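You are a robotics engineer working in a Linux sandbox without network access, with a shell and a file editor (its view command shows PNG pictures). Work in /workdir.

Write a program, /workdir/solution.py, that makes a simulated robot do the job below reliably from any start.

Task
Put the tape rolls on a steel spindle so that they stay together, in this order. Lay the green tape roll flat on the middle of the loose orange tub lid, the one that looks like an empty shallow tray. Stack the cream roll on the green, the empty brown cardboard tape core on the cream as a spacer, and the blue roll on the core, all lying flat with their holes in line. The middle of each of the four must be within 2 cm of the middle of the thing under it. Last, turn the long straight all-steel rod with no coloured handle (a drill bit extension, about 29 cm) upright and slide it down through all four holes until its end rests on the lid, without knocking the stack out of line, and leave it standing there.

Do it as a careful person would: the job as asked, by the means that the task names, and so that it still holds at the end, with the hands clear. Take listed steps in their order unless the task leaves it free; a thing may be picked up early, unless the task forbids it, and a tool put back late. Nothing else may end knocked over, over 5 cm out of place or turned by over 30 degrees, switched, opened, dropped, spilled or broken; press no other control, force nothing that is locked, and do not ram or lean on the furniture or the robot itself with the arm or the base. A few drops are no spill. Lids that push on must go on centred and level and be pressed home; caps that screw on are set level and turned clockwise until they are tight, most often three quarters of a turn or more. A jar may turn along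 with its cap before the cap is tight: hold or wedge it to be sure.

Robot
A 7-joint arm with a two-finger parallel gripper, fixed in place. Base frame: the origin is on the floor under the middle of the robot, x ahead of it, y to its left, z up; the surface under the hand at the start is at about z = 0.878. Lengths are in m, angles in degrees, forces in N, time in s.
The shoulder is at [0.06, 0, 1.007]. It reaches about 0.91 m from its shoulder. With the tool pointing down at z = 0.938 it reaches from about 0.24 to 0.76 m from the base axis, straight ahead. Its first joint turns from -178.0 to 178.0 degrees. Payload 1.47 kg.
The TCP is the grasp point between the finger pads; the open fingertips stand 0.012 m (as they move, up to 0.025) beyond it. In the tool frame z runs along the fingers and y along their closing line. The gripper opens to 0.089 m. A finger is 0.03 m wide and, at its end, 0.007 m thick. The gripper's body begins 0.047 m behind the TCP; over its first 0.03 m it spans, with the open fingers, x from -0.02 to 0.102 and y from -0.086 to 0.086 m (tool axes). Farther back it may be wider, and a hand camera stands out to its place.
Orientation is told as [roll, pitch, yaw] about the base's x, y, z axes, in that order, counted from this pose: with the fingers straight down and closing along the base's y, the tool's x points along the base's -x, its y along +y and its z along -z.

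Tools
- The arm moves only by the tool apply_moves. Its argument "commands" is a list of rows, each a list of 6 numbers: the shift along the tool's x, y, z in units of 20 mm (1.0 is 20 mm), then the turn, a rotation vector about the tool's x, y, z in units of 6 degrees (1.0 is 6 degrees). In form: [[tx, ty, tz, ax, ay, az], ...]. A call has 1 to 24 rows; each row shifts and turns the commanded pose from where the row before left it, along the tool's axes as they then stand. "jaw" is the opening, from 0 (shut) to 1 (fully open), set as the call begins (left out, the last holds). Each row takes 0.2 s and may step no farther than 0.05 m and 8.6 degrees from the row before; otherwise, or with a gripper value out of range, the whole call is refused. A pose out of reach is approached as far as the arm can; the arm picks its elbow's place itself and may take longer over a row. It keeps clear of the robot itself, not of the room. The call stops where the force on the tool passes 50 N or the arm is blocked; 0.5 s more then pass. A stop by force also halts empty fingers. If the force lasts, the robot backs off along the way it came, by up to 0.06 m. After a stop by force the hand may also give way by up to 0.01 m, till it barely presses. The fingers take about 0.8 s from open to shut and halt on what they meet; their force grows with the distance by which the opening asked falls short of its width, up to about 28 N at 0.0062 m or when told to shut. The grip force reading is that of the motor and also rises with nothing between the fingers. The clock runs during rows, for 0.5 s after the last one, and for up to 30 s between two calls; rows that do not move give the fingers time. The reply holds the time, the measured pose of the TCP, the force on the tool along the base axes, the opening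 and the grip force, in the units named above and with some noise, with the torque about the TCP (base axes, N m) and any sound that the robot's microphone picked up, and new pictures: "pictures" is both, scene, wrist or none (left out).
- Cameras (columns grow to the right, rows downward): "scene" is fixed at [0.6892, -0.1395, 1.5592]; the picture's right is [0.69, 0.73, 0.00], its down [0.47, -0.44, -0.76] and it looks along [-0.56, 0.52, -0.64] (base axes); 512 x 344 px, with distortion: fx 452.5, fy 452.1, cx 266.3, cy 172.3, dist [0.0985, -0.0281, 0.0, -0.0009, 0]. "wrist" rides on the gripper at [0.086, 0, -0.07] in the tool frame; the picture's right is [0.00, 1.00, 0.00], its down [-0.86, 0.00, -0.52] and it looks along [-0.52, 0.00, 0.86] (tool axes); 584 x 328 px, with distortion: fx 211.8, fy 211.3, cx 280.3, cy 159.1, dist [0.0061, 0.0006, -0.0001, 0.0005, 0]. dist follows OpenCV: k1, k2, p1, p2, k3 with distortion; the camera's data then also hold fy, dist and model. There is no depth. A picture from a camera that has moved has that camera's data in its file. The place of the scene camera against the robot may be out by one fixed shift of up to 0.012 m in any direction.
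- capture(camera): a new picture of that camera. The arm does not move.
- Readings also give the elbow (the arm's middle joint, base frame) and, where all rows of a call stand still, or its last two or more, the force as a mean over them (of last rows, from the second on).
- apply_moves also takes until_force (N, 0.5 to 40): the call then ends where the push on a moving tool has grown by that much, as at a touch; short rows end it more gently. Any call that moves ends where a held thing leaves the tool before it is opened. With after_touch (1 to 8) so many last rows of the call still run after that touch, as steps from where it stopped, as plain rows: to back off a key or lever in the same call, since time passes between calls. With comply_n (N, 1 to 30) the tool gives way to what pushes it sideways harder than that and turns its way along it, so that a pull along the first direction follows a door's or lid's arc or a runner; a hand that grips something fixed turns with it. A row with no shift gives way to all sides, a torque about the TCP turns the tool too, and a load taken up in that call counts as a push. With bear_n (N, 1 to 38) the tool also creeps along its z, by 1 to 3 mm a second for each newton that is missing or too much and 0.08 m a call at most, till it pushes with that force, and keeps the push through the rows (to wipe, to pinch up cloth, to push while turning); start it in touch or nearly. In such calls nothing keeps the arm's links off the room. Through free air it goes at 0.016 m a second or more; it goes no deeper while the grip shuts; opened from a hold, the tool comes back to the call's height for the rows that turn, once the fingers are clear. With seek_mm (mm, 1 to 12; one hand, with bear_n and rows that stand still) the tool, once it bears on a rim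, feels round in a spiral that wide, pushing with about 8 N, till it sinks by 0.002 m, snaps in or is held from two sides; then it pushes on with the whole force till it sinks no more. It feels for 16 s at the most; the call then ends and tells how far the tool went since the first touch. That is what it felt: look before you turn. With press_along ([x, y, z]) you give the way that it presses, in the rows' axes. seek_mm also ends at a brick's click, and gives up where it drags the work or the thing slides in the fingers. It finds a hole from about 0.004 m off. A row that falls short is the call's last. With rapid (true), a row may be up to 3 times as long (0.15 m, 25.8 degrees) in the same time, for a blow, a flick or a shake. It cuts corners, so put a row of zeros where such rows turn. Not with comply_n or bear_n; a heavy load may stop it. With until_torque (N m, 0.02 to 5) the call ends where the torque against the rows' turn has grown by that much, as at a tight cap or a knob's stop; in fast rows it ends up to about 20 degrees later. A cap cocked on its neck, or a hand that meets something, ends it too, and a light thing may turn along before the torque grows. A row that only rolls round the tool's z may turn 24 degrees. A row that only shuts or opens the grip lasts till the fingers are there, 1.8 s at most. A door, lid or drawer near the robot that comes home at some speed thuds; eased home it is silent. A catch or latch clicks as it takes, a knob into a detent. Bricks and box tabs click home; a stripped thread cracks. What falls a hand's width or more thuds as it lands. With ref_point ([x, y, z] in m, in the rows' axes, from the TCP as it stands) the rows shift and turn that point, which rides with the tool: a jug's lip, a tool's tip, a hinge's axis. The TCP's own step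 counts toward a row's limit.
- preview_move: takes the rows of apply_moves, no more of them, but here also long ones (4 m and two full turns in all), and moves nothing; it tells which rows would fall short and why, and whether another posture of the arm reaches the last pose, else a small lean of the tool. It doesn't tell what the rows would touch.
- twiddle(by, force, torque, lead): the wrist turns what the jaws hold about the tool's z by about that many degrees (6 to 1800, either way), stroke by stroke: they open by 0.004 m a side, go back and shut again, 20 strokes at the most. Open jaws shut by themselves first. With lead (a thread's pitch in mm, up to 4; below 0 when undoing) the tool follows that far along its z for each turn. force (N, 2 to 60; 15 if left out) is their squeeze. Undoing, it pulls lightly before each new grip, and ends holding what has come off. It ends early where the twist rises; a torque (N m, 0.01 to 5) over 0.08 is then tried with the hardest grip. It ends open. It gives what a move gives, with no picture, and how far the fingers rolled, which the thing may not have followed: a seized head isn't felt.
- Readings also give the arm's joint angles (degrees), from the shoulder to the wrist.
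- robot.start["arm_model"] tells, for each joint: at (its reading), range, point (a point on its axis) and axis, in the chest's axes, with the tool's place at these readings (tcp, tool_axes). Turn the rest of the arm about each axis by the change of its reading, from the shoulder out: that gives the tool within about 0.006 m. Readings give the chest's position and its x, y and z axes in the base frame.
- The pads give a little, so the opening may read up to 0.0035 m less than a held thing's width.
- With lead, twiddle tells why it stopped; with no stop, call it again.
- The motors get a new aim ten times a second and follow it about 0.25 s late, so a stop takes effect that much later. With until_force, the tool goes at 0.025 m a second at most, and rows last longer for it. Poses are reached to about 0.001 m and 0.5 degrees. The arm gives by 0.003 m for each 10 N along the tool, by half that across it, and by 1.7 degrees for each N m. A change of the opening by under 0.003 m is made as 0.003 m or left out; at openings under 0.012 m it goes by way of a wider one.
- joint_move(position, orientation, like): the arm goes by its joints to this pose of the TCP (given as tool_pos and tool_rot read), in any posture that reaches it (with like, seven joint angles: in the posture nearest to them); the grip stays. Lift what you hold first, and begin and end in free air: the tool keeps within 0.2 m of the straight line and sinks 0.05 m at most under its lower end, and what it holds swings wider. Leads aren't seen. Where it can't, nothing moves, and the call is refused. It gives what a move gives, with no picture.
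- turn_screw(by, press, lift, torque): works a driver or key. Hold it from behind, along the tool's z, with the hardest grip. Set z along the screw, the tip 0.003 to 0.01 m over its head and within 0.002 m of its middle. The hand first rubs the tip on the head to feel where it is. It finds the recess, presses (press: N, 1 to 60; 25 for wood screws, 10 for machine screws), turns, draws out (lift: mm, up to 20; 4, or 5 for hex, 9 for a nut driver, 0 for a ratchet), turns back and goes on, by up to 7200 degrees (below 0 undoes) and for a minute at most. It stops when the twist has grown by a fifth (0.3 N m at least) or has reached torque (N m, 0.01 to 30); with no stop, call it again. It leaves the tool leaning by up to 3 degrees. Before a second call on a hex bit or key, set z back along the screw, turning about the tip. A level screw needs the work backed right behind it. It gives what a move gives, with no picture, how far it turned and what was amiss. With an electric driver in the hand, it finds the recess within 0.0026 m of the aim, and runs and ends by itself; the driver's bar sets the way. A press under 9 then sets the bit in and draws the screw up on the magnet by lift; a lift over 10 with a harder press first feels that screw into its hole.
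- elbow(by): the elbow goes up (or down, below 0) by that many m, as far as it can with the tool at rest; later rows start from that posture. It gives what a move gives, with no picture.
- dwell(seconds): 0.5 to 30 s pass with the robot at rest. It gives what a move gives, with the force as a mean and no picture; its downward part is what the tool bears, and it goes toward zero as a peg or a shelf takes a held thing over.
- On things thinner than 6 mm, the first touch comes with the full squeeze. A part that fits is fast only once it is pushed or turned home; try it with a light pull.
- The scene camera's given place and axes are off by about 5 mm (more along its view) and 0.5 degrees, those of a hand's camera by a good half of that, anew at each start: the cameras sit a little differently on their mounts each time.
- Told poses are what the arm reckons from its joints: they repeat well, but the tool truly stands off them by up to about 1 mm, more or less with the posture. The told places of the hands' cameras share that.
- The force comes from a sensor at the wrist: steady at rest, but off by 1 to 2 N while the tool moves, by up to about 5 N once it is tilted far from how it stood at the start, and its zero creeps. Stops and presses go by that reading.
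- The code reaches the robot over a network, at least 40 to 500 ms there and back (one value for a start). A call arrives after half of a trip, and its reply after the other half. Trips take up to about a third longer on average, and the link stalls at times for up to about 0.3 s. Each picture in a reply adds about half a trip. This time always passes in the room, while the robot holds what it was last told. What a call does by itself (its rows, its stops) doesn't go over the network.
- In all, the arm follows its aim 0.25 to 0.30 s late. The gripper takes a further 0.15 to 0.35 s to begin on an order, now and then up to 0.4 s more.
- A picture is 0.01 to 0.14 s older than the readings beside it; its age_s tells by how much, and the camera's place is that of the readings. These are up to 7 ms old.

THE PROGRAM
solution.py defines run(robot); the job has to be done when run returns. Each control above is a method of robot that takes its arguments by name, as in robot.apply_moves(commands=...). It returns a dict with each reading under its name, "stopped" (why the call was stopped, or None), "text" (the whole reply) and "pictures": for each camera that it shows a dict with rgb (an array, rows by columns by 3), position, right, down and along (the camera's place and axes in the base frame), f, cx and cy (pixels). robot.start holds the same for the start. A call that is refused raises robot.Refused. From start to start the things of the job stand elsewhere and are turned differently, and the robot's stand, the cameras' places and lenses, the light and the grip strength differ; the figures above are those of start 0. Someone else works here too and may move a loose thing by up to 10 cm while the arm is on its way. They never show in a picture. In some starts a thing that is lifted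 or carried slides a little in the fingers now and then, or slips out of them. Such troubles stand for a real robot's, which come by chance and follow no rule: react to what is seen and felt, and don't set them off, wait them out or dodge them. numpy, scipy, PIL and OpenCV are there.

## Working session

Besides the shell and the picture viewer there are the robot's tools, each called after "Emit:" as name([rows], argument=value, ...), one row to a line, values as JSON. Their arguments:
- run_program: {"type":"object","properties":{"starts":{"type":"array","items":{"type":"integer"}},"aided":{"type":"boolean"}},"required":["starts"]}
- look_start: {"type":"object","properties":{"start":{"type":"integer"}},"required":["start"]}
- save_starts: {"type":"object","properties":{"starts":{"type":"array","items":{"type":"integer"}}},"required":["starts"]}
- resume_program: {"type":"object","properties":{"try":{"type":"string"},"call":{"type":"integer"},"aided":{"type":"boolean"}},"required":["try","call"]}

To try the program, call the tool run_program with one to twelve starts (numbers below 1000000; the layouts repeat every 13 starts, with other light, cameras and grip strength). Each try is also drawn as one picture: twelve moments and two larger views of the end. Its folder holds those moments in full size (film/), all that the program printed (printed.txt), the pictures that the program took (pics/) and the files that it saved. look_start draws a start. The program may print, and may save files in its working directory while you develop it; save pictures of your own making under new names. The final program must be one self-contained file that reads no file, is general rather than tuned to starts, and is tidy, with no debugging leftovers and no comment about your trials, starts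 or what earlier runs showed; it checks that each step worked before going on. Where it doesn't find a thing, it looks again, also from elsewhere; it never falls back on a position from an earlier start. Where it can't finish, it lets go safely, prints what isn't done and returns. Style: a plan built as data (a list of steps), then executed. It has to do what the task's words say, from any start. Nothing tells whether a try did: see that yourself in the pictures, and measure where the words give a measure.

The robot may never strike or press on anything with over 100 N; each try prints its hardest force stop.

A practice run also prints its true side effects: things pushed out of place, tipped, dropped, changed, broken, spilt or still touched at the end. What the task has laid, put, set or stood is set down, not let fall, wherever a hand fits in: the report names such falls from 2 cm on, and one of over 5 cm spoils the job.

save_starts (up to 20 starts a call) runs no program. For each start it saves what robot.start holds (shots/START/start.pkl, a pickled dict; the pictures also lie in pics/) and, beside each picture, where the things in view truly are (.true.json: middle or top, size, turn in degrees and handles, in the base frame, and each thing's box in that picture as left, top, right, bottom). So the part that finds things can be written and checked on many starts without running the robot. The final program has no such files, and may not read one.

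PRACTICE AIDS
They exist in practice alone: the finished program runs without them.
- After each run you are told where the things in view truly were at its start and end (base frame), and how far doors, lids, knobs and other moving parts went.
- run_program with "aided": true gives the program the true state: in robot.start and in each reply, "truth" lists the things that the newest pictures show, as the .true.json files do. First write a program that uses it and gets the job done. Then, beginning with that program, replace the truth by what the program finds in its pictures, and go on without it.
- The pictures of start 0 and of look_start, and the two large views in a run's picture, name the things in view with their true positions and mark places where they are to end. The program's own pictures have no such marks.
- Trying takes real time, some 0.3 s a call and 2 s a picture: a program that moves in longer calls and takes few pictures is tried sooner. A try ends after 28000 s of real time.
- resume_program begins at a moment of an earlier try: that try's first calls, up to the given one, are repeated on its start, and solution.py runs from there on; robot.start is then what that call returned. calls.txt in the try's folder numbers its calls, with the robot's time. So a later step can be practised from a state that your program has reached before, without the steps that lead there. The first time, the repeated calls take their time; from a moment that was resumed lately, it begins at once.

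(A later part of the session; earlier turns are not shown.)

View /workdir/v/scene0.png

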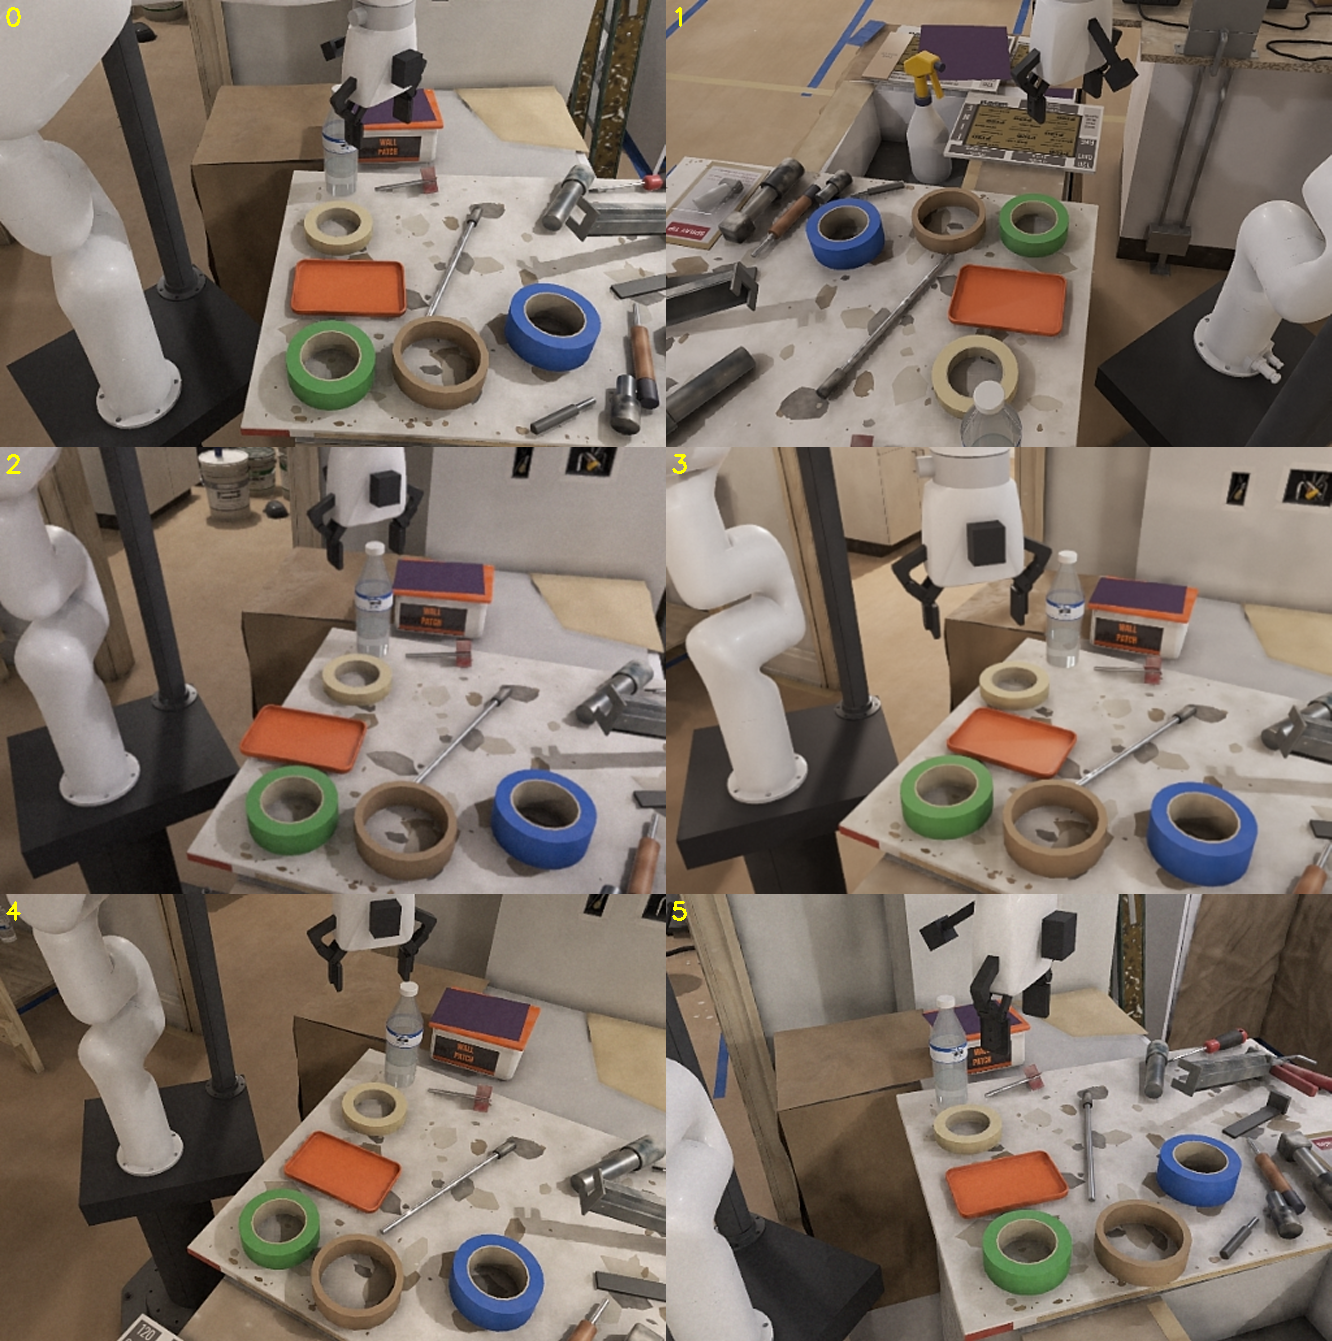

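View /workdir/v/scene1.png

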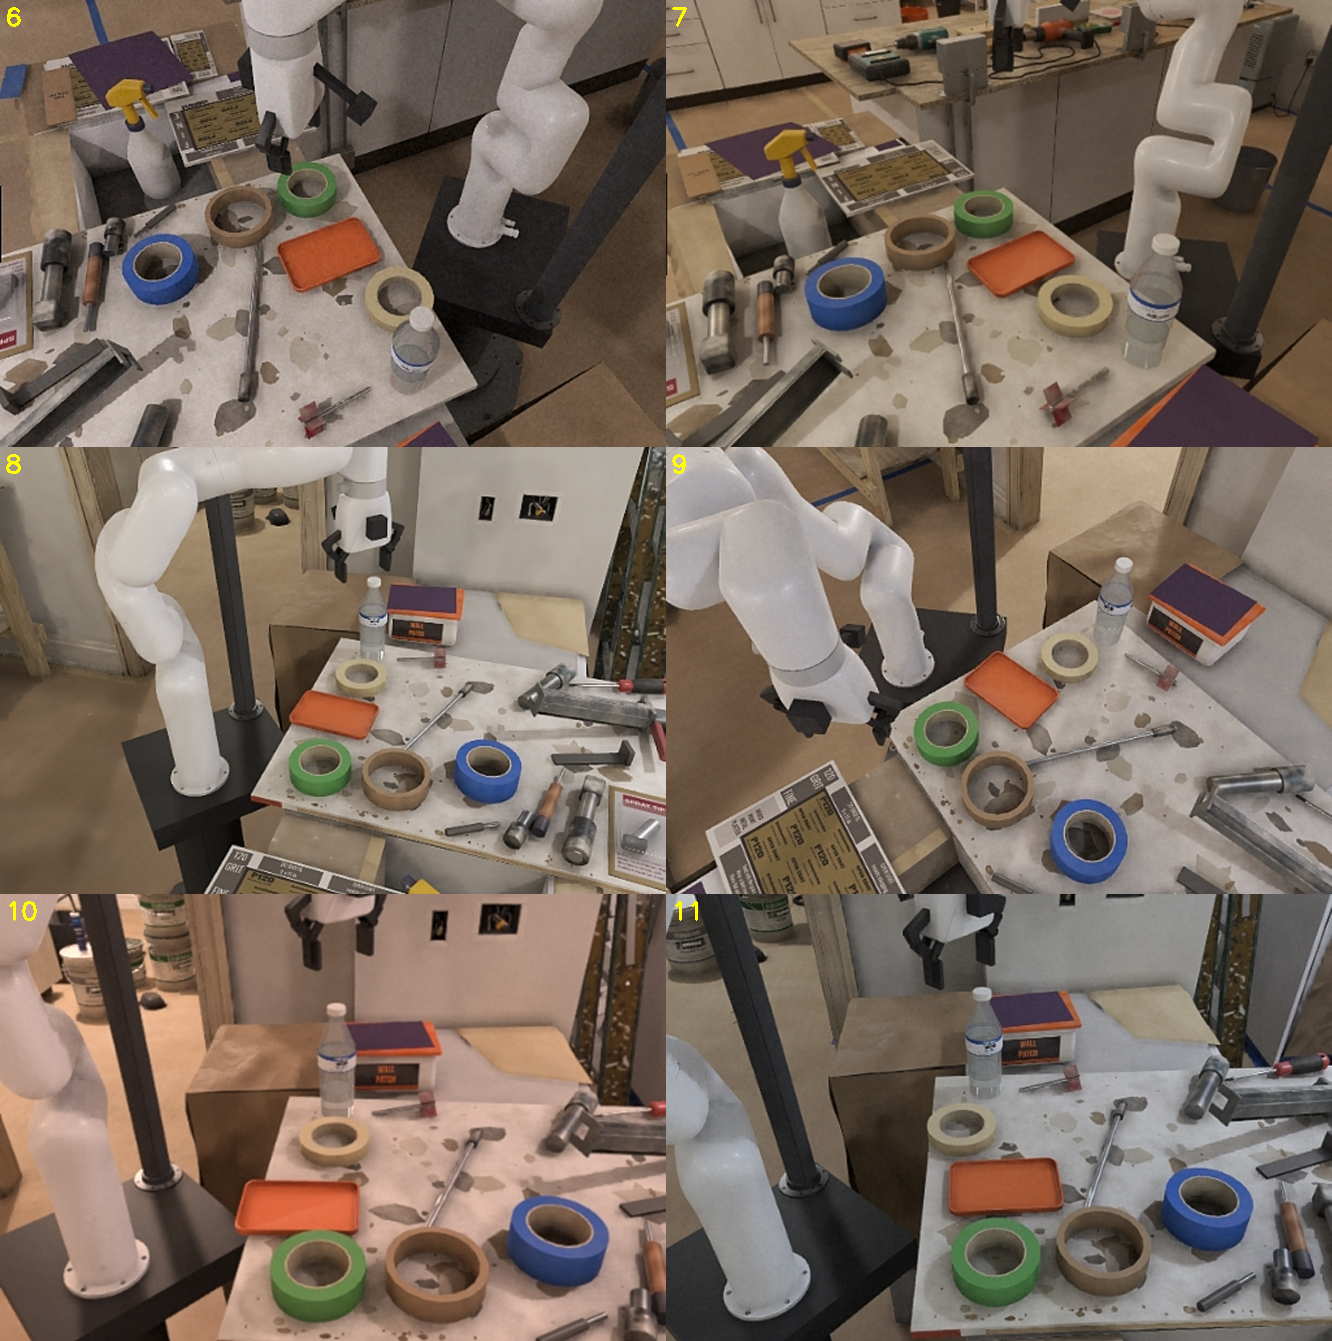

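View /workdir/v/wrist0.png

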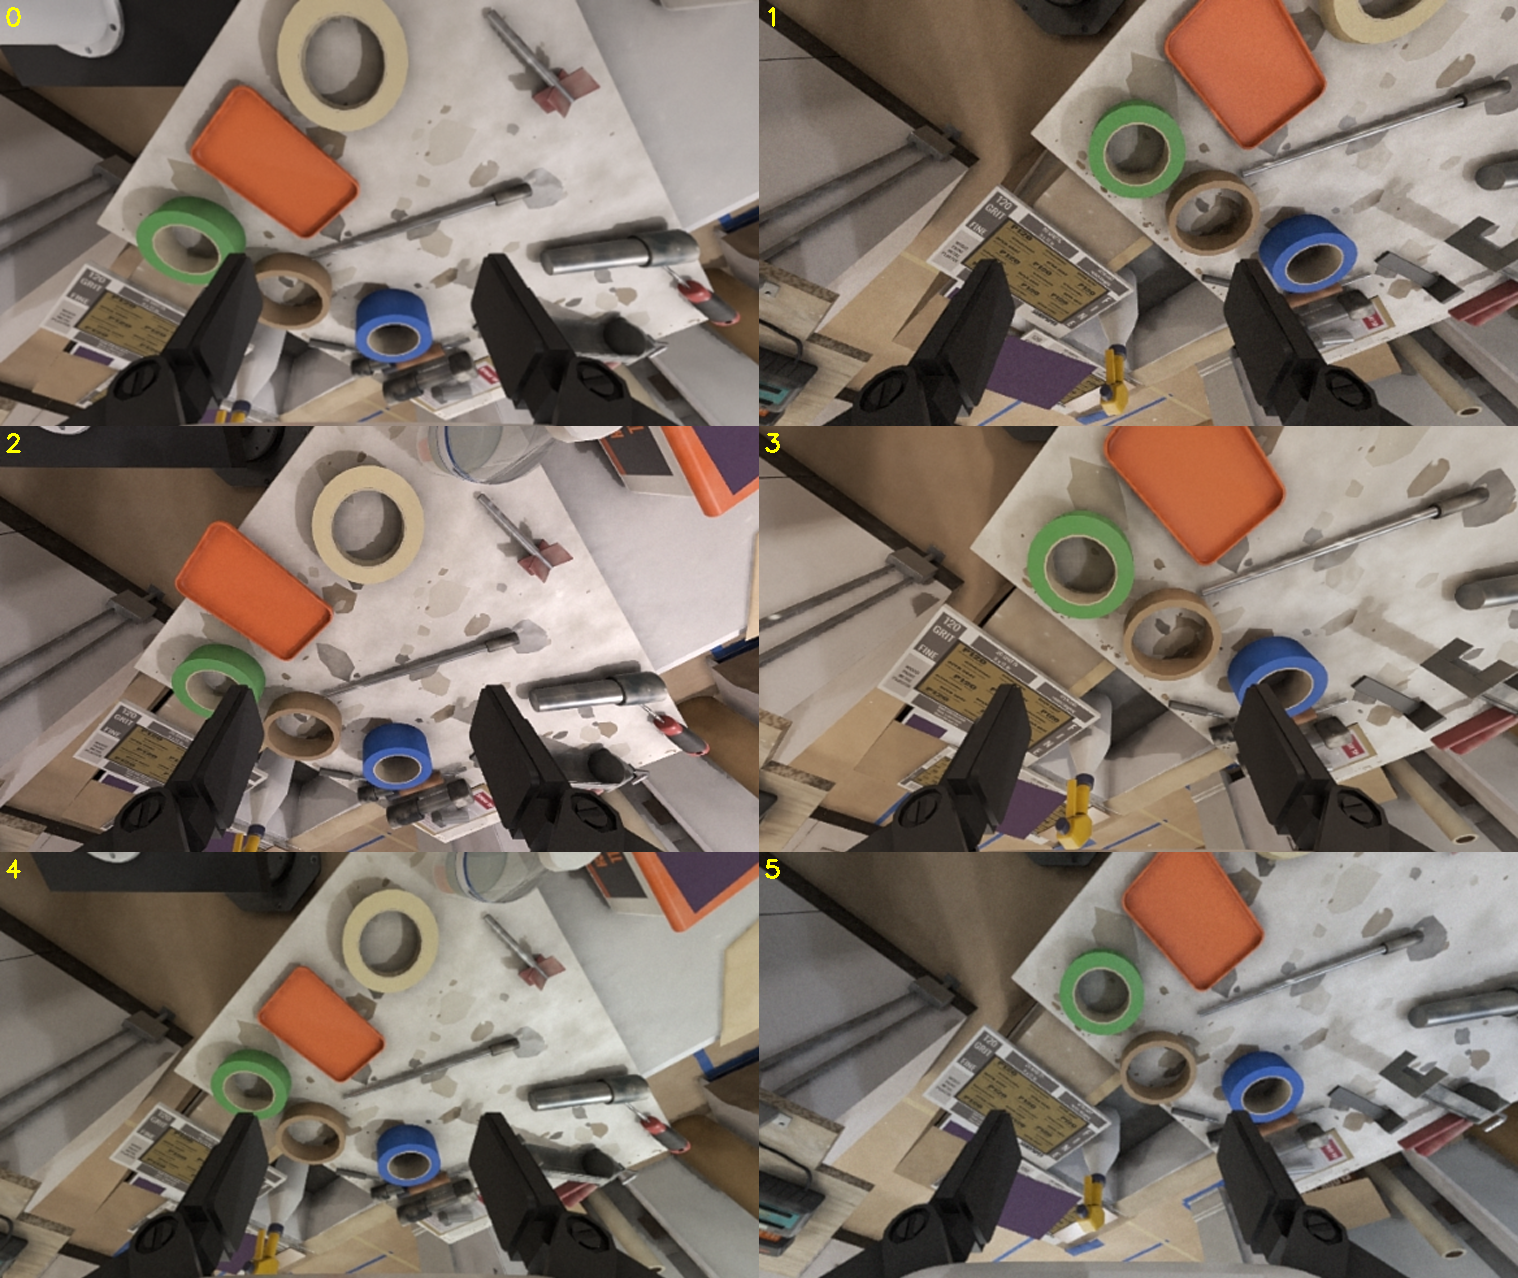

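View /workdir/v/scene2.png

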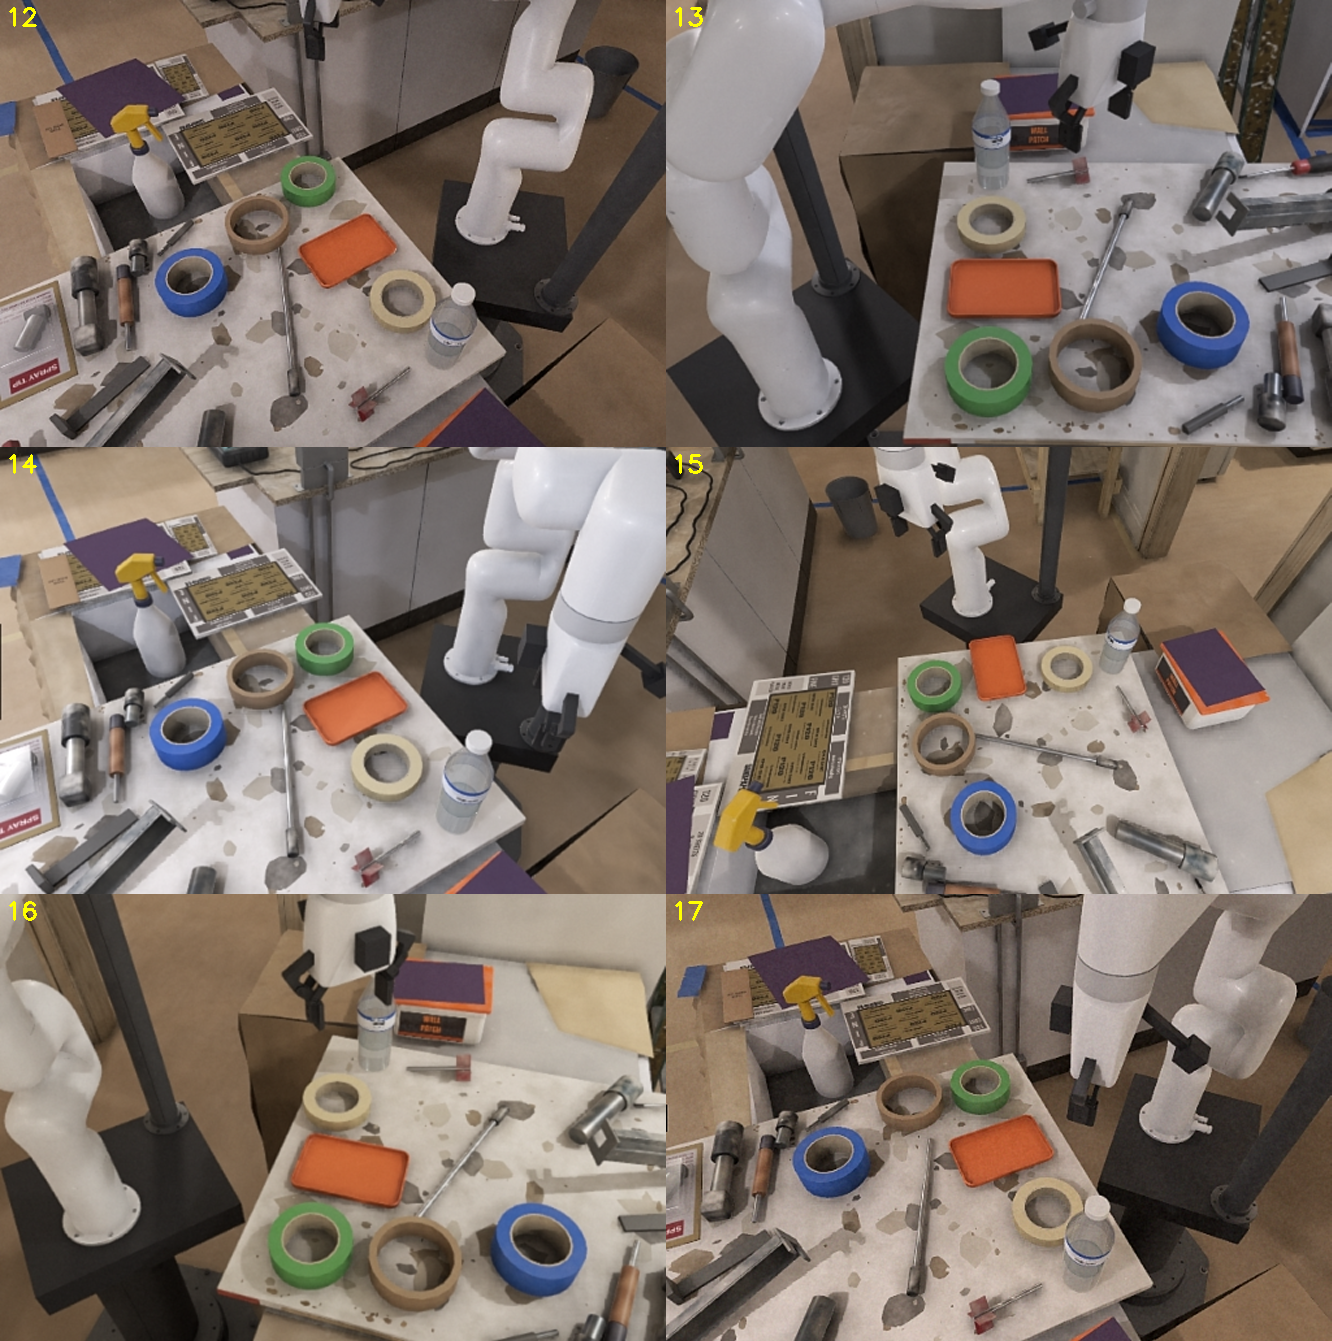

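```bash
cd /workdir; python3 - <<'E'
import pickle, numpy as np, cv2, json
for s in range(13):
    T={}
    for c in ['scene','wrist']:
        for t in json.load(open(f'shots/{s}/pics/000_{c}.true.json'))['things']:
            T[(t['name'],tuple(t['centre']))]=t
    if s in (1,6,8):
        print(s)
        for t in T.values(): print('    ',t['name'],t['centre'],t.get('size'),t.get('yaw'),t.get('tilt'),t.get('foot_top_z'))
    else:
        print(s,[ (t['name'],t['centre']) for t in T.values() if 'bottle' in t['name']])
d=pickle.load(open('shots/3/start.pkl','rb'))
im=d['pictures']['wrist']['rgb'][:,:,::-1]
cv2.imwrite('v/a.png',cv2.resize(im,None,fx=2.6,fy=2.6,interpolation=cv2.INTER_CUBIC))
for s in range(20):
    d=pickle.load(open(f'shots/{s}/start.pkl','rb'))
    p=d['pictures']['wrist']; q=d['pictures']['scene']
    print(s,p['f'],p['cx'],p['cy'],np.round(p['position']-np.array(d['tool_pos']),4),p['along'],q['f'],q['cx'])
E
```

```text
0 [('water bottle cap', [0.033, 0.459, 1.095]), ('water bottle', [0.034, 0.458, 0.992])]
1
     tape roll [0.361, 0.205, 0.916] [0.116, 0.116, 0.036] 45.0 0 [0.898, 0.934]
     tub lid [0.269, 0.325, 0.903] [0.11, 0.17, 0.012] 135.0 0 [0.897, 0.909]
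     tape roll [0.188, 0.44, 0.909] [0.116, 0.116, 0.024] -140.0 0 [0.896, 0.921]
     spent tape roll [0.455, 0.313, 0.916] [0.124, 0.118, 0.036] 45.0 0 [0.898, 0.934]
     tape roll [0.523, 0.467, 0.922] [0.116, 0.116, 0.048] 45.0 0 [0.897, 0.946]
     drill bit extension [0.344, 0.484, 0.904] [0.017, 0.29, 0.017] 22.0 1 [0.894, 0.914]
     water bottle cap [0.069, 0.494, 1.095] [0.031, 0.031, 0.012] 65.0 0 [1.089, 1.101]
     nail set [0.605, 0.371, 0.905] [0.013, 0.095, 0.013] -17.0 0 [0.898, 0.911]
     sandpaper pack [0.607, 0.03, 0.882] [0.3, 0.215, 0.009] 43.0 0 [0.878, 0.887]
     spray bottle trigger [0.723, 0.167, 0.982] None None None None
     water bottle [0.069, 0.494, 0.992] [0.064, 0.064, 0.192] 65.0 0 [0.896, 1.088]
2 [('water bottle cap', [0.14, 0.494, 1.095]), ('water bottle', [0.14, 0.494, 0.992])]
3 [('water bottle cap', [0.104, 0.529, 1.095]), ('water bottle', [0.104, 0.529, 0.992]), ('spray bottle trigger', [0.758, 0.202, 0.982])]
4 [('water bottle cap', [0.14, 0.494, 1.095]), ('water bottle', [0.14, 0.494, 0.992])]
5 [('water bottle cap', [0.14, 0.494, 1.095]), ('water bottle', [0.14, 0.494, 0.992])]
6
     tape roll [0.396, 0.17, 0.916] [0.116, 0.116, 0.036] 45.0 0 [0.898, 0.934]
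     tub lid [0.304, 0.29, 0.903] [0.11, 0.17, 0.012] 135.0 0 [0.897, 0.909]
     tape roll [0.155, 0.339, 0.909] [0.116, 0.116, 0.024] 46.0 0 [0.896, 0.921]
     spent tape roll [0.49, 0.277, 0.916] [0.124, 0.118, 0.036] 45.0 0 [0.898, 0.934]
     tape roll [0.559, 0.431, 0.922] [0.116, 0.116, 0.048] 45.0 0 [0.897, 0.946]
     drill bit extension [0.379, 0.448, 0.904] [0.017, 0.29, 0.017] 22.0 1 [0.894, 0.914]
     water bottle cap [0.104, 0.459, 1.095] [0.031, 0.031, 0.012] 65.0 0 [1.089, 1.101]
     water bottle [0.104, 0.458, 0.992] [0.064, 0.064, 0.192] 65.0 0 [0.896, 1.088]
     spare cabinet panel [0.469, 0.504, 0.888] [0.78, 0.55, 0.018] 44.0 0 [0.878, 0.898]
     small mixing paddle [0.189, 0.542, 0.909] [0.035, 0.115, 0.035] -39.0 9 [0.882, 0.935]
     nail set [0.64, 0.336, 0.905] [0.013, 0.095, 0.013] -17.0 0 [0.898, 0.911]
7 [('water bottle cap', [0.104, 0.388, 1.095]), ('water bottle', [0.104, 0.388, 0.992])]
8
     tape roll [0.325, 0.17, 0.916] [0.116, 0.116, 0.036] 45.0 0 [0.898, 0.934]
     tub lid [0.191, 0.272, 0.903] [0.11, 0.17, 0.012] 131.0 0 [0.897, 0.909]
     tape roll [0.113, 0.382, 0.909] [0.116, 0.116, 0.024] 45.0 0 [0.896, 0.921]
     spent tape roll [0.419, 0.277, 0.916] [0.124, 0.118, 0.036] 45.0 0 [0.898, 0.934]
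     tape roll [0.488, 0.431, 0.922] [0.116, 0.116, 0.048] 45.0 0 [0.897, 0.946]
     drill bit extension [0.309, 0.448, 0.904] [0.017, 0.29, 0.017] 22.0 1 [0.894, 0.914]
     water bottle cap [0.033, 0.459, 1.095] [0.031, 0.031, 0.012] 65.0 0 [1.089, 1.101]
     water bottle [0.034, 0.458, 0.992] [0.064, 0.064, 0.192] 65.0 0 [0.896, 1.088]
     small mixing paddle [0.119, 0.542, 0.909] [0.035, 0.115, 0.035] -39.0 9 [0.882, 0.935]
     half sandpaper sheet [-0.025, 0.64, 0.975] None None None None
     spare cabinet panel [0.398, 0.504, 0.888] [0.78, 0.55, 0.018] 44.0 0 [0.878, 0.898]
     patch compound tub [-0.018, 0.647, 0.926] [0.184, 0.144, 0.097] 49.0 0 [0.878, 0.975]
9 [('spray bottle trigger', [0.687, 0.131, 0.982]), ('spray bottle', [0.72, 0.14, 0.887])]
10 [('water bottle cap', [0.139, 0.423, 1.095]), ('water bottle', [0.14, 0.423, 0.992])]
11 [('water bottle cap', [0.104, 0.459, 1.095]), ('water bottle', [0.104, 0.458, 0.992])]
12 [('spray bottle trigger', [0.793, 0.096, 0.982])]
0 211.8 280.3 159.1 [-0.0866 -0.0006  0.0697] [ 0.5158 -0.0012 -0.8567] 452.5 266.3
1 211.8 280.3 159.1 [-0.0856  0.      0.0692] [ 0.5187  0.0014 -0.855 ] 457.8 266.3
2 211.8 280.3 159.1 [-0.0863  0.0006  0.0696] [ 0.5175 -0.0017 -0.8557] 461.8 266.3
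3 211.8 280.3 159.1 [-0.0863  0.0006  0.0692] [ 0.5173  0.0019 -0.8558] 461.8 266.3
4 211.8 280.3 159.1 [-0.0865  0.0005  0.0696] [ 0.5163  0.0012 -0.8564] 444.8 266.3
5 211.8 280.3 159.1 [-0.0856 -0.0001  0.0695] [ 0.5169 -0.0014 -0.856 ] 461.8 266.3
6 211.8 280.3 159.1 [-0.0871 -0.0005  0.0692] [ 0.5176 -0.0009 -0.8556] 395.0 266.3
7 211.8 280.3 159.1 [-0.0858  0.0007  0.0698] [ 0.517  -0.0047 -0.8559] 396.5 266.3
8 211.8 280.3 159.1 [-0.0863  0.0007  0.0696] [ 5.179e-01  7.000e-04 -8.555e-01] 461.8 266.3
9 211.8 280.3 159.1 [-0.0861  0.0004  0.0692] [ 0.5175  0.0029 -0.8557] 383.1 266.3
10 211.8 280.3 159.1 [-0.0862 -0.0008  0.0697] [ 5.174e-01  6.000e-04 -8.558e-01] 461.8 266.3
11 211.8 280.3 159.1 [-0.0867  0.0005  0.0694] [ 5.163e-01 -2.000e-04 -8.565e-01] 461.8 266.3
12 211.8 280.3 159.1 [-0.0865  0.0009  0.0693] [ 0.5182 -0.0018 -0.8552] 375.9 266.3
13 211.8 280.3 159.1 [-0.0869  0.0004  0.0694] [ 5.165e-01 -4.000e-04 -8.563e-01] 452.7 266.3
14 211.8 280.3 159.1 [-0.0859 -0.0003  0.0695] [ 5.180e-01 -2.000e-04 -8.553e-01] 396.7 266.3
15 211.8 280.3 159.1 [-0.0855  0.0004  0.0697] [ 0.5151 -0.0012 -0.8572] 316.0 266.3
16 211.8 280.3 159.1 [-0.0856 -0.0001  0.0696] [ 0.5172  0.0009 -0.8559] 460.6 266.3
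17 211.8 280.3 159.1 [-0.0865 -0.0005  0.0696] [ 5.150e-01  1.000e-04 -8.572e-01] 393.0 266.3
18 211.8 280.3 159.1 [-0.087  -0.0004  0.0697] [ 0.5147 -0.0011 -0.8573] 356.1 266.3
19 211.8 280.3 159.1 [-0.0859 -0.0002  0.0694] [ 0.5171 -0.0011 -0.8559] 461.8 266.3
```

View /workdir/v/a.png

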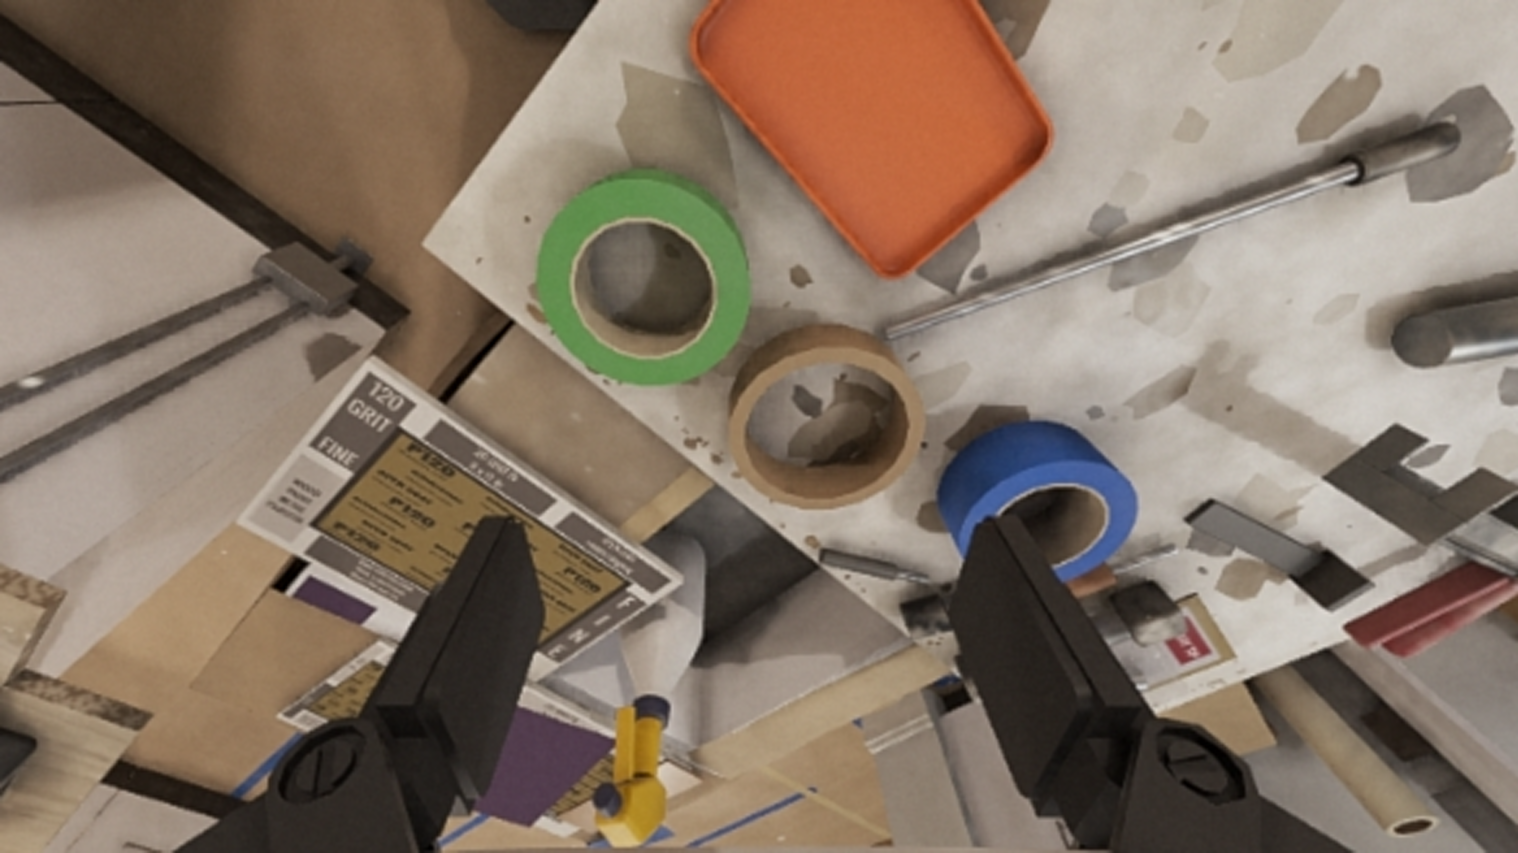

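```bash
mkdir -p /workdir/dev && cd /workdir/dev && cat > kin.py <<'E'
import numpy as np
from scipy.spatial.transform import Rotation as Rot
DOWN = np.diag([-1.0, 1.0, -1.0])
UP = np.array([0.0, 0.0, 1.0])
def turn(axis, degrees):
    return Rot.from_rotvec(np.radians(degrees) * np.asarray(axis, float)).as_matrix()
def rot_of(rpy):
    return Rot.from_euler("xyz", rpy, degrees=True).as_matrix() @ DOWN
def rpy_of(R):
    return Rot.from_matrix(R @ DOWN).as_euler("xyz", degrees=True)
class Kinematics:
    def __init__(self, start):
        model = start["arm_model"]
        chest, axes = np.array(start["chest position"]), np.array(start["chest axes"])
        self.zero = np.array(model["at"], float)
        self.limits = np.array(model["range"], float)
        self.points = chest + np.array(model["point"]) @ axes
        self.axes = np.array(model["axis"]) @ axes
        self.axes /= np.linalg.norm(self.axes, axis=1, keepdims=True)
        self.tcp = chest + np.array(model["tcp"]) @ axes
        self.tool = Rot.from_matrix((np.array(model["tool_axes"]) @ axes).T).as_matrix()
    def forward(self, q):
        turns = Rot.from_rotvec(np.radians(q - self.zero)[:, None] * self.axes).as_matrix()
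        R, t, points, axes = np.eye(3), np.zeros(3), [], []
        for point, axis, step in zip(self.points, self.axes, turns):
            points.append(R @ point + t)
            axes.append(R @ axis)
            t = t + R @ (point - step @ point)
            R = R @ step
        return R @ self.tcp + t, R @ self.tool, np.array(points), np.array(axes)
    def solve(self, p, R, seed, margin=4.0):
        q = np.array(seed, float)
        for _ in range(60):
            tcp, tool, points, axes = self.forward(q)
            error = np.r_[p - tcp, 0.3 * Rot.from_matrix(R @ tool.T).as_rotvec()]
            J = np.vstack([np.cross(axes, tcp - points).T, 0.3 * axes.T])
            inverse = J.T @ np.linalg.inv(J @ J.T + 1e-4 * np.eye(6))
            pull = np.zeros(7); pull[2] = -0.5*np.radians(q[2])
            step = np.degrees(inverse @ error + (np.eye(7) - inverse @ J) @ pull)
            if np.linalg.norm(error) < 5e-4 and np.abs(step).max()<0.5:
                return q
            q = np.clip(q + step * min(1.0, 20 / np.abs(step).max()), self.limits[:, 0] + margin, self.limits[:, 1] - margin)
        return q if np.linalg.norm(error)<1e-3 else None
E
python3 - <<'E'
import pickle, numpy as np
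from kin import *
np.set_printoptions(precision=3,suppress=True,linewidth=150)
d=pickle.load(open('../shots/0/start.pkl','rb'))
K=Kinematics(d)
for s in [1,9,18]:
    e=pickle.load(open(f'../shots/{s}/start.pkl','rb'))
    p,R,P,A=K.forward(np.array(e['joint angles']))
    print(p,e['tool_pos'],rpy_of(R))
p,R,P,A=K.forward(np.zeros(7)); print(p,rpy_of(R));print(P);print(A)
# upright rod: tool tilted by t from vertical, hand heading h (direction of tool z in plan)
for lid in [(0.191,0.272),(0.304,0.219),(0.339,0.325)]:
  b=np.degrees(np.arctan2(lid[1],lid[0]-0.06))
  for t in [45,60,90]:
    for dh in [-135,-90,-45,0,45,90,135,180]:
        R=turn(UP,b+dh)@turn([0,1,0],-t)@turn(UP,180)@DOWN
        out=[]
        best=None
        for seed in [[b,0,0,90,0,90,0],[b,0,0,90,90,90,0],[b,0,0,90,-90,90,0],[b,0,0,90,0,90,120],[b,0,0,90,0,90,-120]]:
            q=K.solve(np.array([*lid,1.28]),R,seed)
            if q is None: continue
            q2=K.solve(np.array([*lid,1.10]),R,q)
            if q2 is None: continue
            best=(q,q2);break
        print(lid,t,dh,R[:,0].round(1),None if best is None else (best[0].round(0),best[1].round(0)))
E
```

```text
[0.329 0.186 1.177] [0.3287, 0.1865, 1.1773] [ 0.032 -0.042 -0.016]
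[0.453 0.084 1.135] [0.4523, 0.0845, 1.1353] [0.072 0.017 0.12 ]
[0.391 0.012 1.195] [0.3915, 0.0117, 1.1944] [-0.058  0.017 -0.021]
[-0.041 -0.     1.889] [179.996  -0.004  -0.011]
[[ 0.06  -0.     1.007]
 [ 0.06  -0.     1.007]
 [ 0.06  -0.     1.3  ]
 [ 0.113 -0.     1.3  ]
 [ 0.035 -0.     1.642]
 [ 0.035 -0.     1.642]
 [-0.041 -0.     1.739]]
[[ 0.  0.  1.]
 [ 0.  1.  0.]
 [-0.  0.  1.]
 [ 0.  1.  0.]
 [-0.  0.  1.]
 [ 0.  1. -0.]
 [-0.  0.  1.]]
(0.191, 0.272) 45 -135 [ 0.2 -0.7  0.7] (array([ 84.,   9.,   1.,  58., -35., 150., 131.]), array([ 82.,  -4.,   0., 104., -22., 120., 149.]))
(0.191, 0.272) 45 -90 [ 0.6 -0.3  0.7] (array([ 97., -16.,   2.,  91., -45., 125., 104.]), array([ 98., -24.,  -1., 126., -38., 103., 122.]))
(0.191, 0.272) 45 -45 [0.7 0.2 0.7] (array([ 91., -43.,   4., 115., -40.,  92.,  67.]), array([ 93., -54.,   1., 149., -44.,  75.,  83.]))
(0.191, 0.272) 45 0 [0.3 0.6 0.7] (array([ 64., -58.,   0., 127.,   0.,  66.,   0.]), array([ 64., -74.,   0., 163.,   0.,  46.,   0.]))
(0.191, 0.272) 45 45 [-0.2  0.7  0.7] (array([ 38., -43.,  -4., 115.,  40.,  92., -67.]), array([ 35., -54.,  -1., 149.,  44.,  75., -83.]))
(0.191, 0.272) 45 90 [-0.6  0.3  0.7] (array([  32.,  -16.,   -2.,   91.,   45.,  125., -104.]), array([  31.,  -24.,    1.,  126.,   38.,  103., -122.]))
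(0.191, 0.272) 45 135 [-0.7 -0.2  0.7] (array([  44.,    9.,   -2.,   58.,   35.,  150., -131.]), array([  46.,   -4.,   -0.,  104.,   22.,  120., -149.]))
(0.191, 0.272) 45 180 [-0.3 -0.6  0.7] None
(0.191, 0.272) 60 -135 [ 0.2 -0.5  0.9] (array([ 88.,  14.,   1.,  61., -48., 156., 125.]), array([ 85.,   6.,   0.,  99., -27., 130., 150.]))
(0.191, 0.272) 60 -90 [ 0.5 -0.2  0.9] (array([103., -15.,   2.,  98., -56., 129., 106.]), array([104., -18.,  -1., 127., -47., 110., 128.]))
(0.191, 0.272) 60 -45 [0.5 0.2 0.9] (array([101., -48.,   4., 126., -57.,  92.,  77.]), array([104., -56.,   2., 156., -59.,  81.,  97.]))
(0.191, 0.272) 60 0 [0.2 0.5 0.9] (array([ 64., -69.,   0., 141.,   0.,  47.,   0.]), array([ 64., -87.,   0., 176.,   0.,  31.,   0.]))
(0.191, 0.272) 60 45 [-0.2  0.5  0.9] (array([ 27., -48.,  -4., 126.,  56.,  92., -77.]), array([ 25., -56.,  -2., 156.,  59.,  81., -97.]))
(0.191, 0.272) 60 90 [-0.5  0.2  0.9] (array([  25.,  -15.,   -2.,   98.,   56.,  129., -106.]), array([  25.,  -18.,    1.,  127.,   47.,  110., -128.]))
(0.191, 0.272) 60 135 [-0.5 -0.2  0.9] (array([  41.,   14.,   -1.,   61.,   48.,  156., -125.]), array([  43.,    6.,   -0.,   99.,   27.,  129., -149.]))
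(0.191, 0.272) 60 180 [-0.2 -0.5  0.9] None
(0.191, 0.272) 90 -135 [-0. -0.  1.] (array([ 91.,  16.,   2.,  81., -69., 162., 112.]), array([ 89.,  21.,   0.,  98., -38., 145., 147.]))
(0.191, 0.272) 90 -90 [ 0. -0.  1.] (array([109., -13.,   2., 116., -76., 135., 108.]), array([109.,  -4.,  -1., 131., -59., 124., 137.]))
(0.191, 0.272) 90 -45 [ 0. -0.  1.] (array([111., -54.,   6., 146., -85.,  94.,  93.]), array([119., -48.,   2., 168., -83.,  99., 120.]))
(0.191, 0.272) 90 0 [0. 0. 1.] None
(0.191, 0.272) 90 45 [0. 0. 1.] (array([ 18., -54.,  -6., 146.,  85.,  94., -93.]), array([  10.,  -49.,   -3.,  168.,   83.,   99., -120.]))
(0.191, 0.272) 90 90 [-0.  0.  1.] (array([  20.,  -13.,   -2.,  116.,   76.,  135., -108.]), array([  19.,   -4.,    1.,  131.,   59.,  124., -137.]))
(0.191, 0.272) 90 135 [-0.  0.  1.] (array([  38.,   16.,   -2.,   81.,   69.,  162., -113.]), array([  40.,   21.,   -0.,   98.,   38.,  145., -147.]))
(0.191, 0.272) 90 180 [-0. -0.  1.] None
(0.304, 0.219) 45 -135 [-0.  -0.7  0.7] (array([ 61.,  16.,   1.,  49., -39., 152., 128.]), array([ 58.,   1.,   1.,  98., -23., 120., 148.]))
(0.304, 0.219) 45 -90 [ 0.5 -0.5  0.7] (array([ 72., -12.,   2.,  87., -45., 123., 103.]), array([ 72., -20.,  -1., 122., -39., 101., 120.]))
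(0.304, 0.219) 45 -45 [ 0.7 -0.   0.7] (array([ 66., -39.,   4., 114., -40.,  89.,  67.]), array([ 67., -49.,   1., 147., -44.,  71.,  82.]))
(0.304, 0.219) 45 0 [0.5 0.5 0.7] (array([ 42., -53.,   0., 126.,   0.,  62.,   0.]), array([ 42., -67.,   0., 161.,   0.,  40.,   0.]))
(0.304, 0.219) 45 45 [0.  0.7 0.7] (array([ 18., -39.,  -4., 114.,  40.,  89., -67.]), array([ 17., -49.,  -1., 147.,  44.,  71., -82.]))
(0.304, 0.219) 45 90 [-0.5  0.5  0.7] (array([  12.,  -12.,   -2.,   87.,   45.,  123., -103.]), array([  11.,  -20.,    1.,  122.,   39.,  101., -120.]))
(0.304, 0.219) 45 135 [-0.7  0.   0.7] (array([  22.,   16.,   -1.,   49.,   39.,  152., -128.]), array([  25.,    1.,   -1.,   98.,   23.,  120., -148.]))
(0.304, 0.219) 45 180 [-0.5 -0.5  0.7] None
(0.304, 0.219) 60 -135 [-0.  -0.5  0.9] (array([ 65.,  21.,   1.,  52., -52., 157., 120.]), array([ 61.,  10.,   1.,  93., -28., 130., 148.]))
(0.304, 0.219) 60 -90 [ 0.3 -0.4  0.9] (array([ 78., -11.,   2.,  95., -57., 126., 105.]), array([ 79., -14.,  -1., 124., -48., 108., 126.]))
(0.304, 0.219) 60 -45 [ 0.5 -0.   0.9] (array([ 74., -44.,   4., 124., -56.,  87.,  77.]), array([ 76., -51.,   2., 154., -61.,  75.,  97.]))
(0.304, 0.219) 60 0 [0.4 0.3 0.9] (array([ 42., -64.,   0., 140.,   0.,  43.,   0.]), array([ 42., -77.,   0., 174.,  -0.,  23.,   0.]))
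(0.304, 0.219) 60 45 [0.  0.5 0.9] (array([ 10., -44.,  -4., 124.,  56.,  87., -77.]), array([  8., -51.,  -2., 154.,  61.,  75., -96.]))
(0.304, 0.219) 60 90 [-0.3  0.4  0.9] (array([   6.,  -11.,   -2.,   95.,   57.,  126., -105.]), array([   5.,  -14.,    1.,  124.,   48.,  108., -126.]))
(0.304, 0.219) 60 135 [-0.5  0.   0.9] (array([  19.,   21.,   -1.,   52.,   52.,  157., -120.]), array([  23.,   10.,   -1.,   93.,   28.,  130., -148.]))
(0.304, 0.219) 60 180 [-0.4 -0.3  0.9] None
(0.304, 0.219) 90 -135 [-0. -0.  1.] (array([ 68.,  21.,   1.,  74., -74., 161., 108.]), array([ 65.,  26.,   1.,  91., -41., 146., 145.]))
(0.304, 0.219) 90 -90 [ 0. -0.  1.] (array([ 84.,  -9.,   2., 112., -78., 132., 108.]), array([ 84.,  -0.,  -0., 128., -61., 122., 136.]))
(0.304, 0.219) 90 -45 [ 0. -0.  1.] (array([ 85., -50.,   4., 144., -87.,  90.,  94.]), array([ 89., -44.,   3., 165., -86.,  92., 122.]))
(0.304, 0.219) 90 0 [0. 0. 1.] None
(0.304, 0.219) 90 45 [0. 0. 1.] (array([ -1., -50.,  -4., 145.,  87.,  90., -94.]), array([  -5.,  -44.,   -2.,  165.,   87.,   92., -122.]))
(0.304, 0.219) 90 90 [-0.  0.  1.] (array([   0.,   -9.,   -2.,  112.,   78.,  132., -108.]), array([  -0.,   -1.,    0.,  128.,   61.,  122., -136.]))
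(0.304, 0.219) 90 135 [-0.  0.  1.] (array([  16.,   21.,   -1.,   74.,   73.,  161., -108.]), array([  19.,   26.,   -1.,   91.,   41.,  146., -145.]))
(0.304, 0.219) 90 180 [-0. -0.  1.] None
(0.339, 0.325) 45 -135 [ 0.1 -0.7  0.7] None
(0.339, 0.325) 45 -90 [ 0.5 -0.5  0.7] (array([ 74.,   6.,   1.,  68., -47., 119.,  97.]), array([ 72.,  -3.,   0., 106., -41.,  96., 116.]))
(0.339, 0.325) 45 -45 [0.7 0.1 0.7] (array([ 66., -23.,   2., 103., -39.,  80.,  65.]), array([ 66., -28.,   1., 135., -47.,  58.,  82.]))
(0.339, 0.325) 45 0 [0.5 0.5 0.7] (array([ 49., -36.,   0., 118.,  -0.,  53.,   0.]), array([ 49., -40.,   0., 150.,  -0.,  25.,   0.]))
(0.339, 0.325) 45 45 [-0.1  0.7  0.7] (array([ 32., -23.,  -2., 103.,  39.,  80., -65.]), array([ 33., -28.,  -1., 135.,  47.,  58., -82.]))
(0.339, 0.325) 45 90 [-0.5  0.5  0.7] (array([ 25.,   6.,  -1.,  68.,  47., 119., -97.]), array([  27.,   -3.,   -0.,  106.,   41.,   96., -116.]))
(0.339, 0.325) 45 135 [-0.7 -0.1  0.7] None
(0.339, 0.325) 45 180 [-0.5 -0.5  0.7] None
(0.339, 0.325) 60 -135 [ 0.  -0.5  0.9] None
(0.339, 0.325) 60 -90 [ 0.4 -0.3  0.9] (array([ 78.,   5.,   2.,  77., -60., 120.,  99.]), array([ 77.,   2.,   0., 107., -52., 103., 121.]))
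(0.339, 0.325) 60 -45 [0.5 0.  0.9] (array([ 71., -29.,   2., 115., -56.,  74.,  76.]), array([ 70., -30.,   1., 141., -66.,  60.,  99.]))
(0.339, 0.325) 60 0 [0.3 0.4 0.9] (array([ 49., -44.,   0., 133.,  -0.,  31.,   0.]), array([ 49., -43.,   0., 162.,  -0.,   1.,   0.]))
(0.339, 0.325) 60 45 [-0.   0.5  0.9] (array([ 28., -29.,  -2., 115.,  56.,  74., -76.]), array([ 29., -30.,  -1., 141.,  66.,  60., -99.]))
(0.339, 0.325) 60 90 [-0.4  0.3  0.9] (array([ 20.,   5.,  -2.,  77.,  60., 120., -99.]), array([  22.,    2.,   -0.,  107.,   52.,  103., -121.]))
(0.339, 0.325) 60 135 [-0.5 -0.   0.9] None
(0.339, 0.325) 60 180 [-0.3 -0.4  0.9] None
(0.339, 0.325) 90 -135 [-0. -0.  1.] (array([  72.,   52.,   -2.,   31., -103.,  156.,   74.]), array([ 70.,  47.,   2.,  59., -58., 152., 127.]))
(0.339, 0.325) 90 -90 [ 0. -0.  1.] (array([ 83.,   6.,   2.,  96., -82., 124., 104.]), array([ 82.,  13.,   1., 111., -69., 117., 130.]))
(0.339, 0.325) 90 -45 [ 0. -0.  1.] (array([ 77., -33.,   2., 134., -92.,  75., 101.]), array([ 79., -23.,   2., 151., -98.,  79., 129.]))
(0.339, 0.325) 90 0 [0. 0. 1.] (array([ 49., -44.,   0., 155.,  -0., -21.,   0.]), array([ 49., -16.,   0., 172.,   0., -65.,  -0.]))
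(0.339, 0.325) 90 45 [0. 0. 1.] (array([  22.,  -33.,   -2.,  134.,   92.,   75., -101.]), array([  20.,  -23.,   -2.,  151.,   98.,   79., -129.]))
(0.339, 0.325) 90 90 [-0.  0.  1.] (array([  16.,    6.,   -2.,   96.,   82.,  124., -104.]), array([  16.,   13.,   -1.,  111.,   69.,  117., -130.]))
(0.339, 0.325) 90 135 [-0.  0.  1.] (array([ 27.,  52.,   2.,  31., 103., 156., -74.]), array([  29.,   47.,   -2.,   59.,   58.,  152., -127.]))
(0.339, 0.325) 90 180 [-0. -0.  1.] None
```

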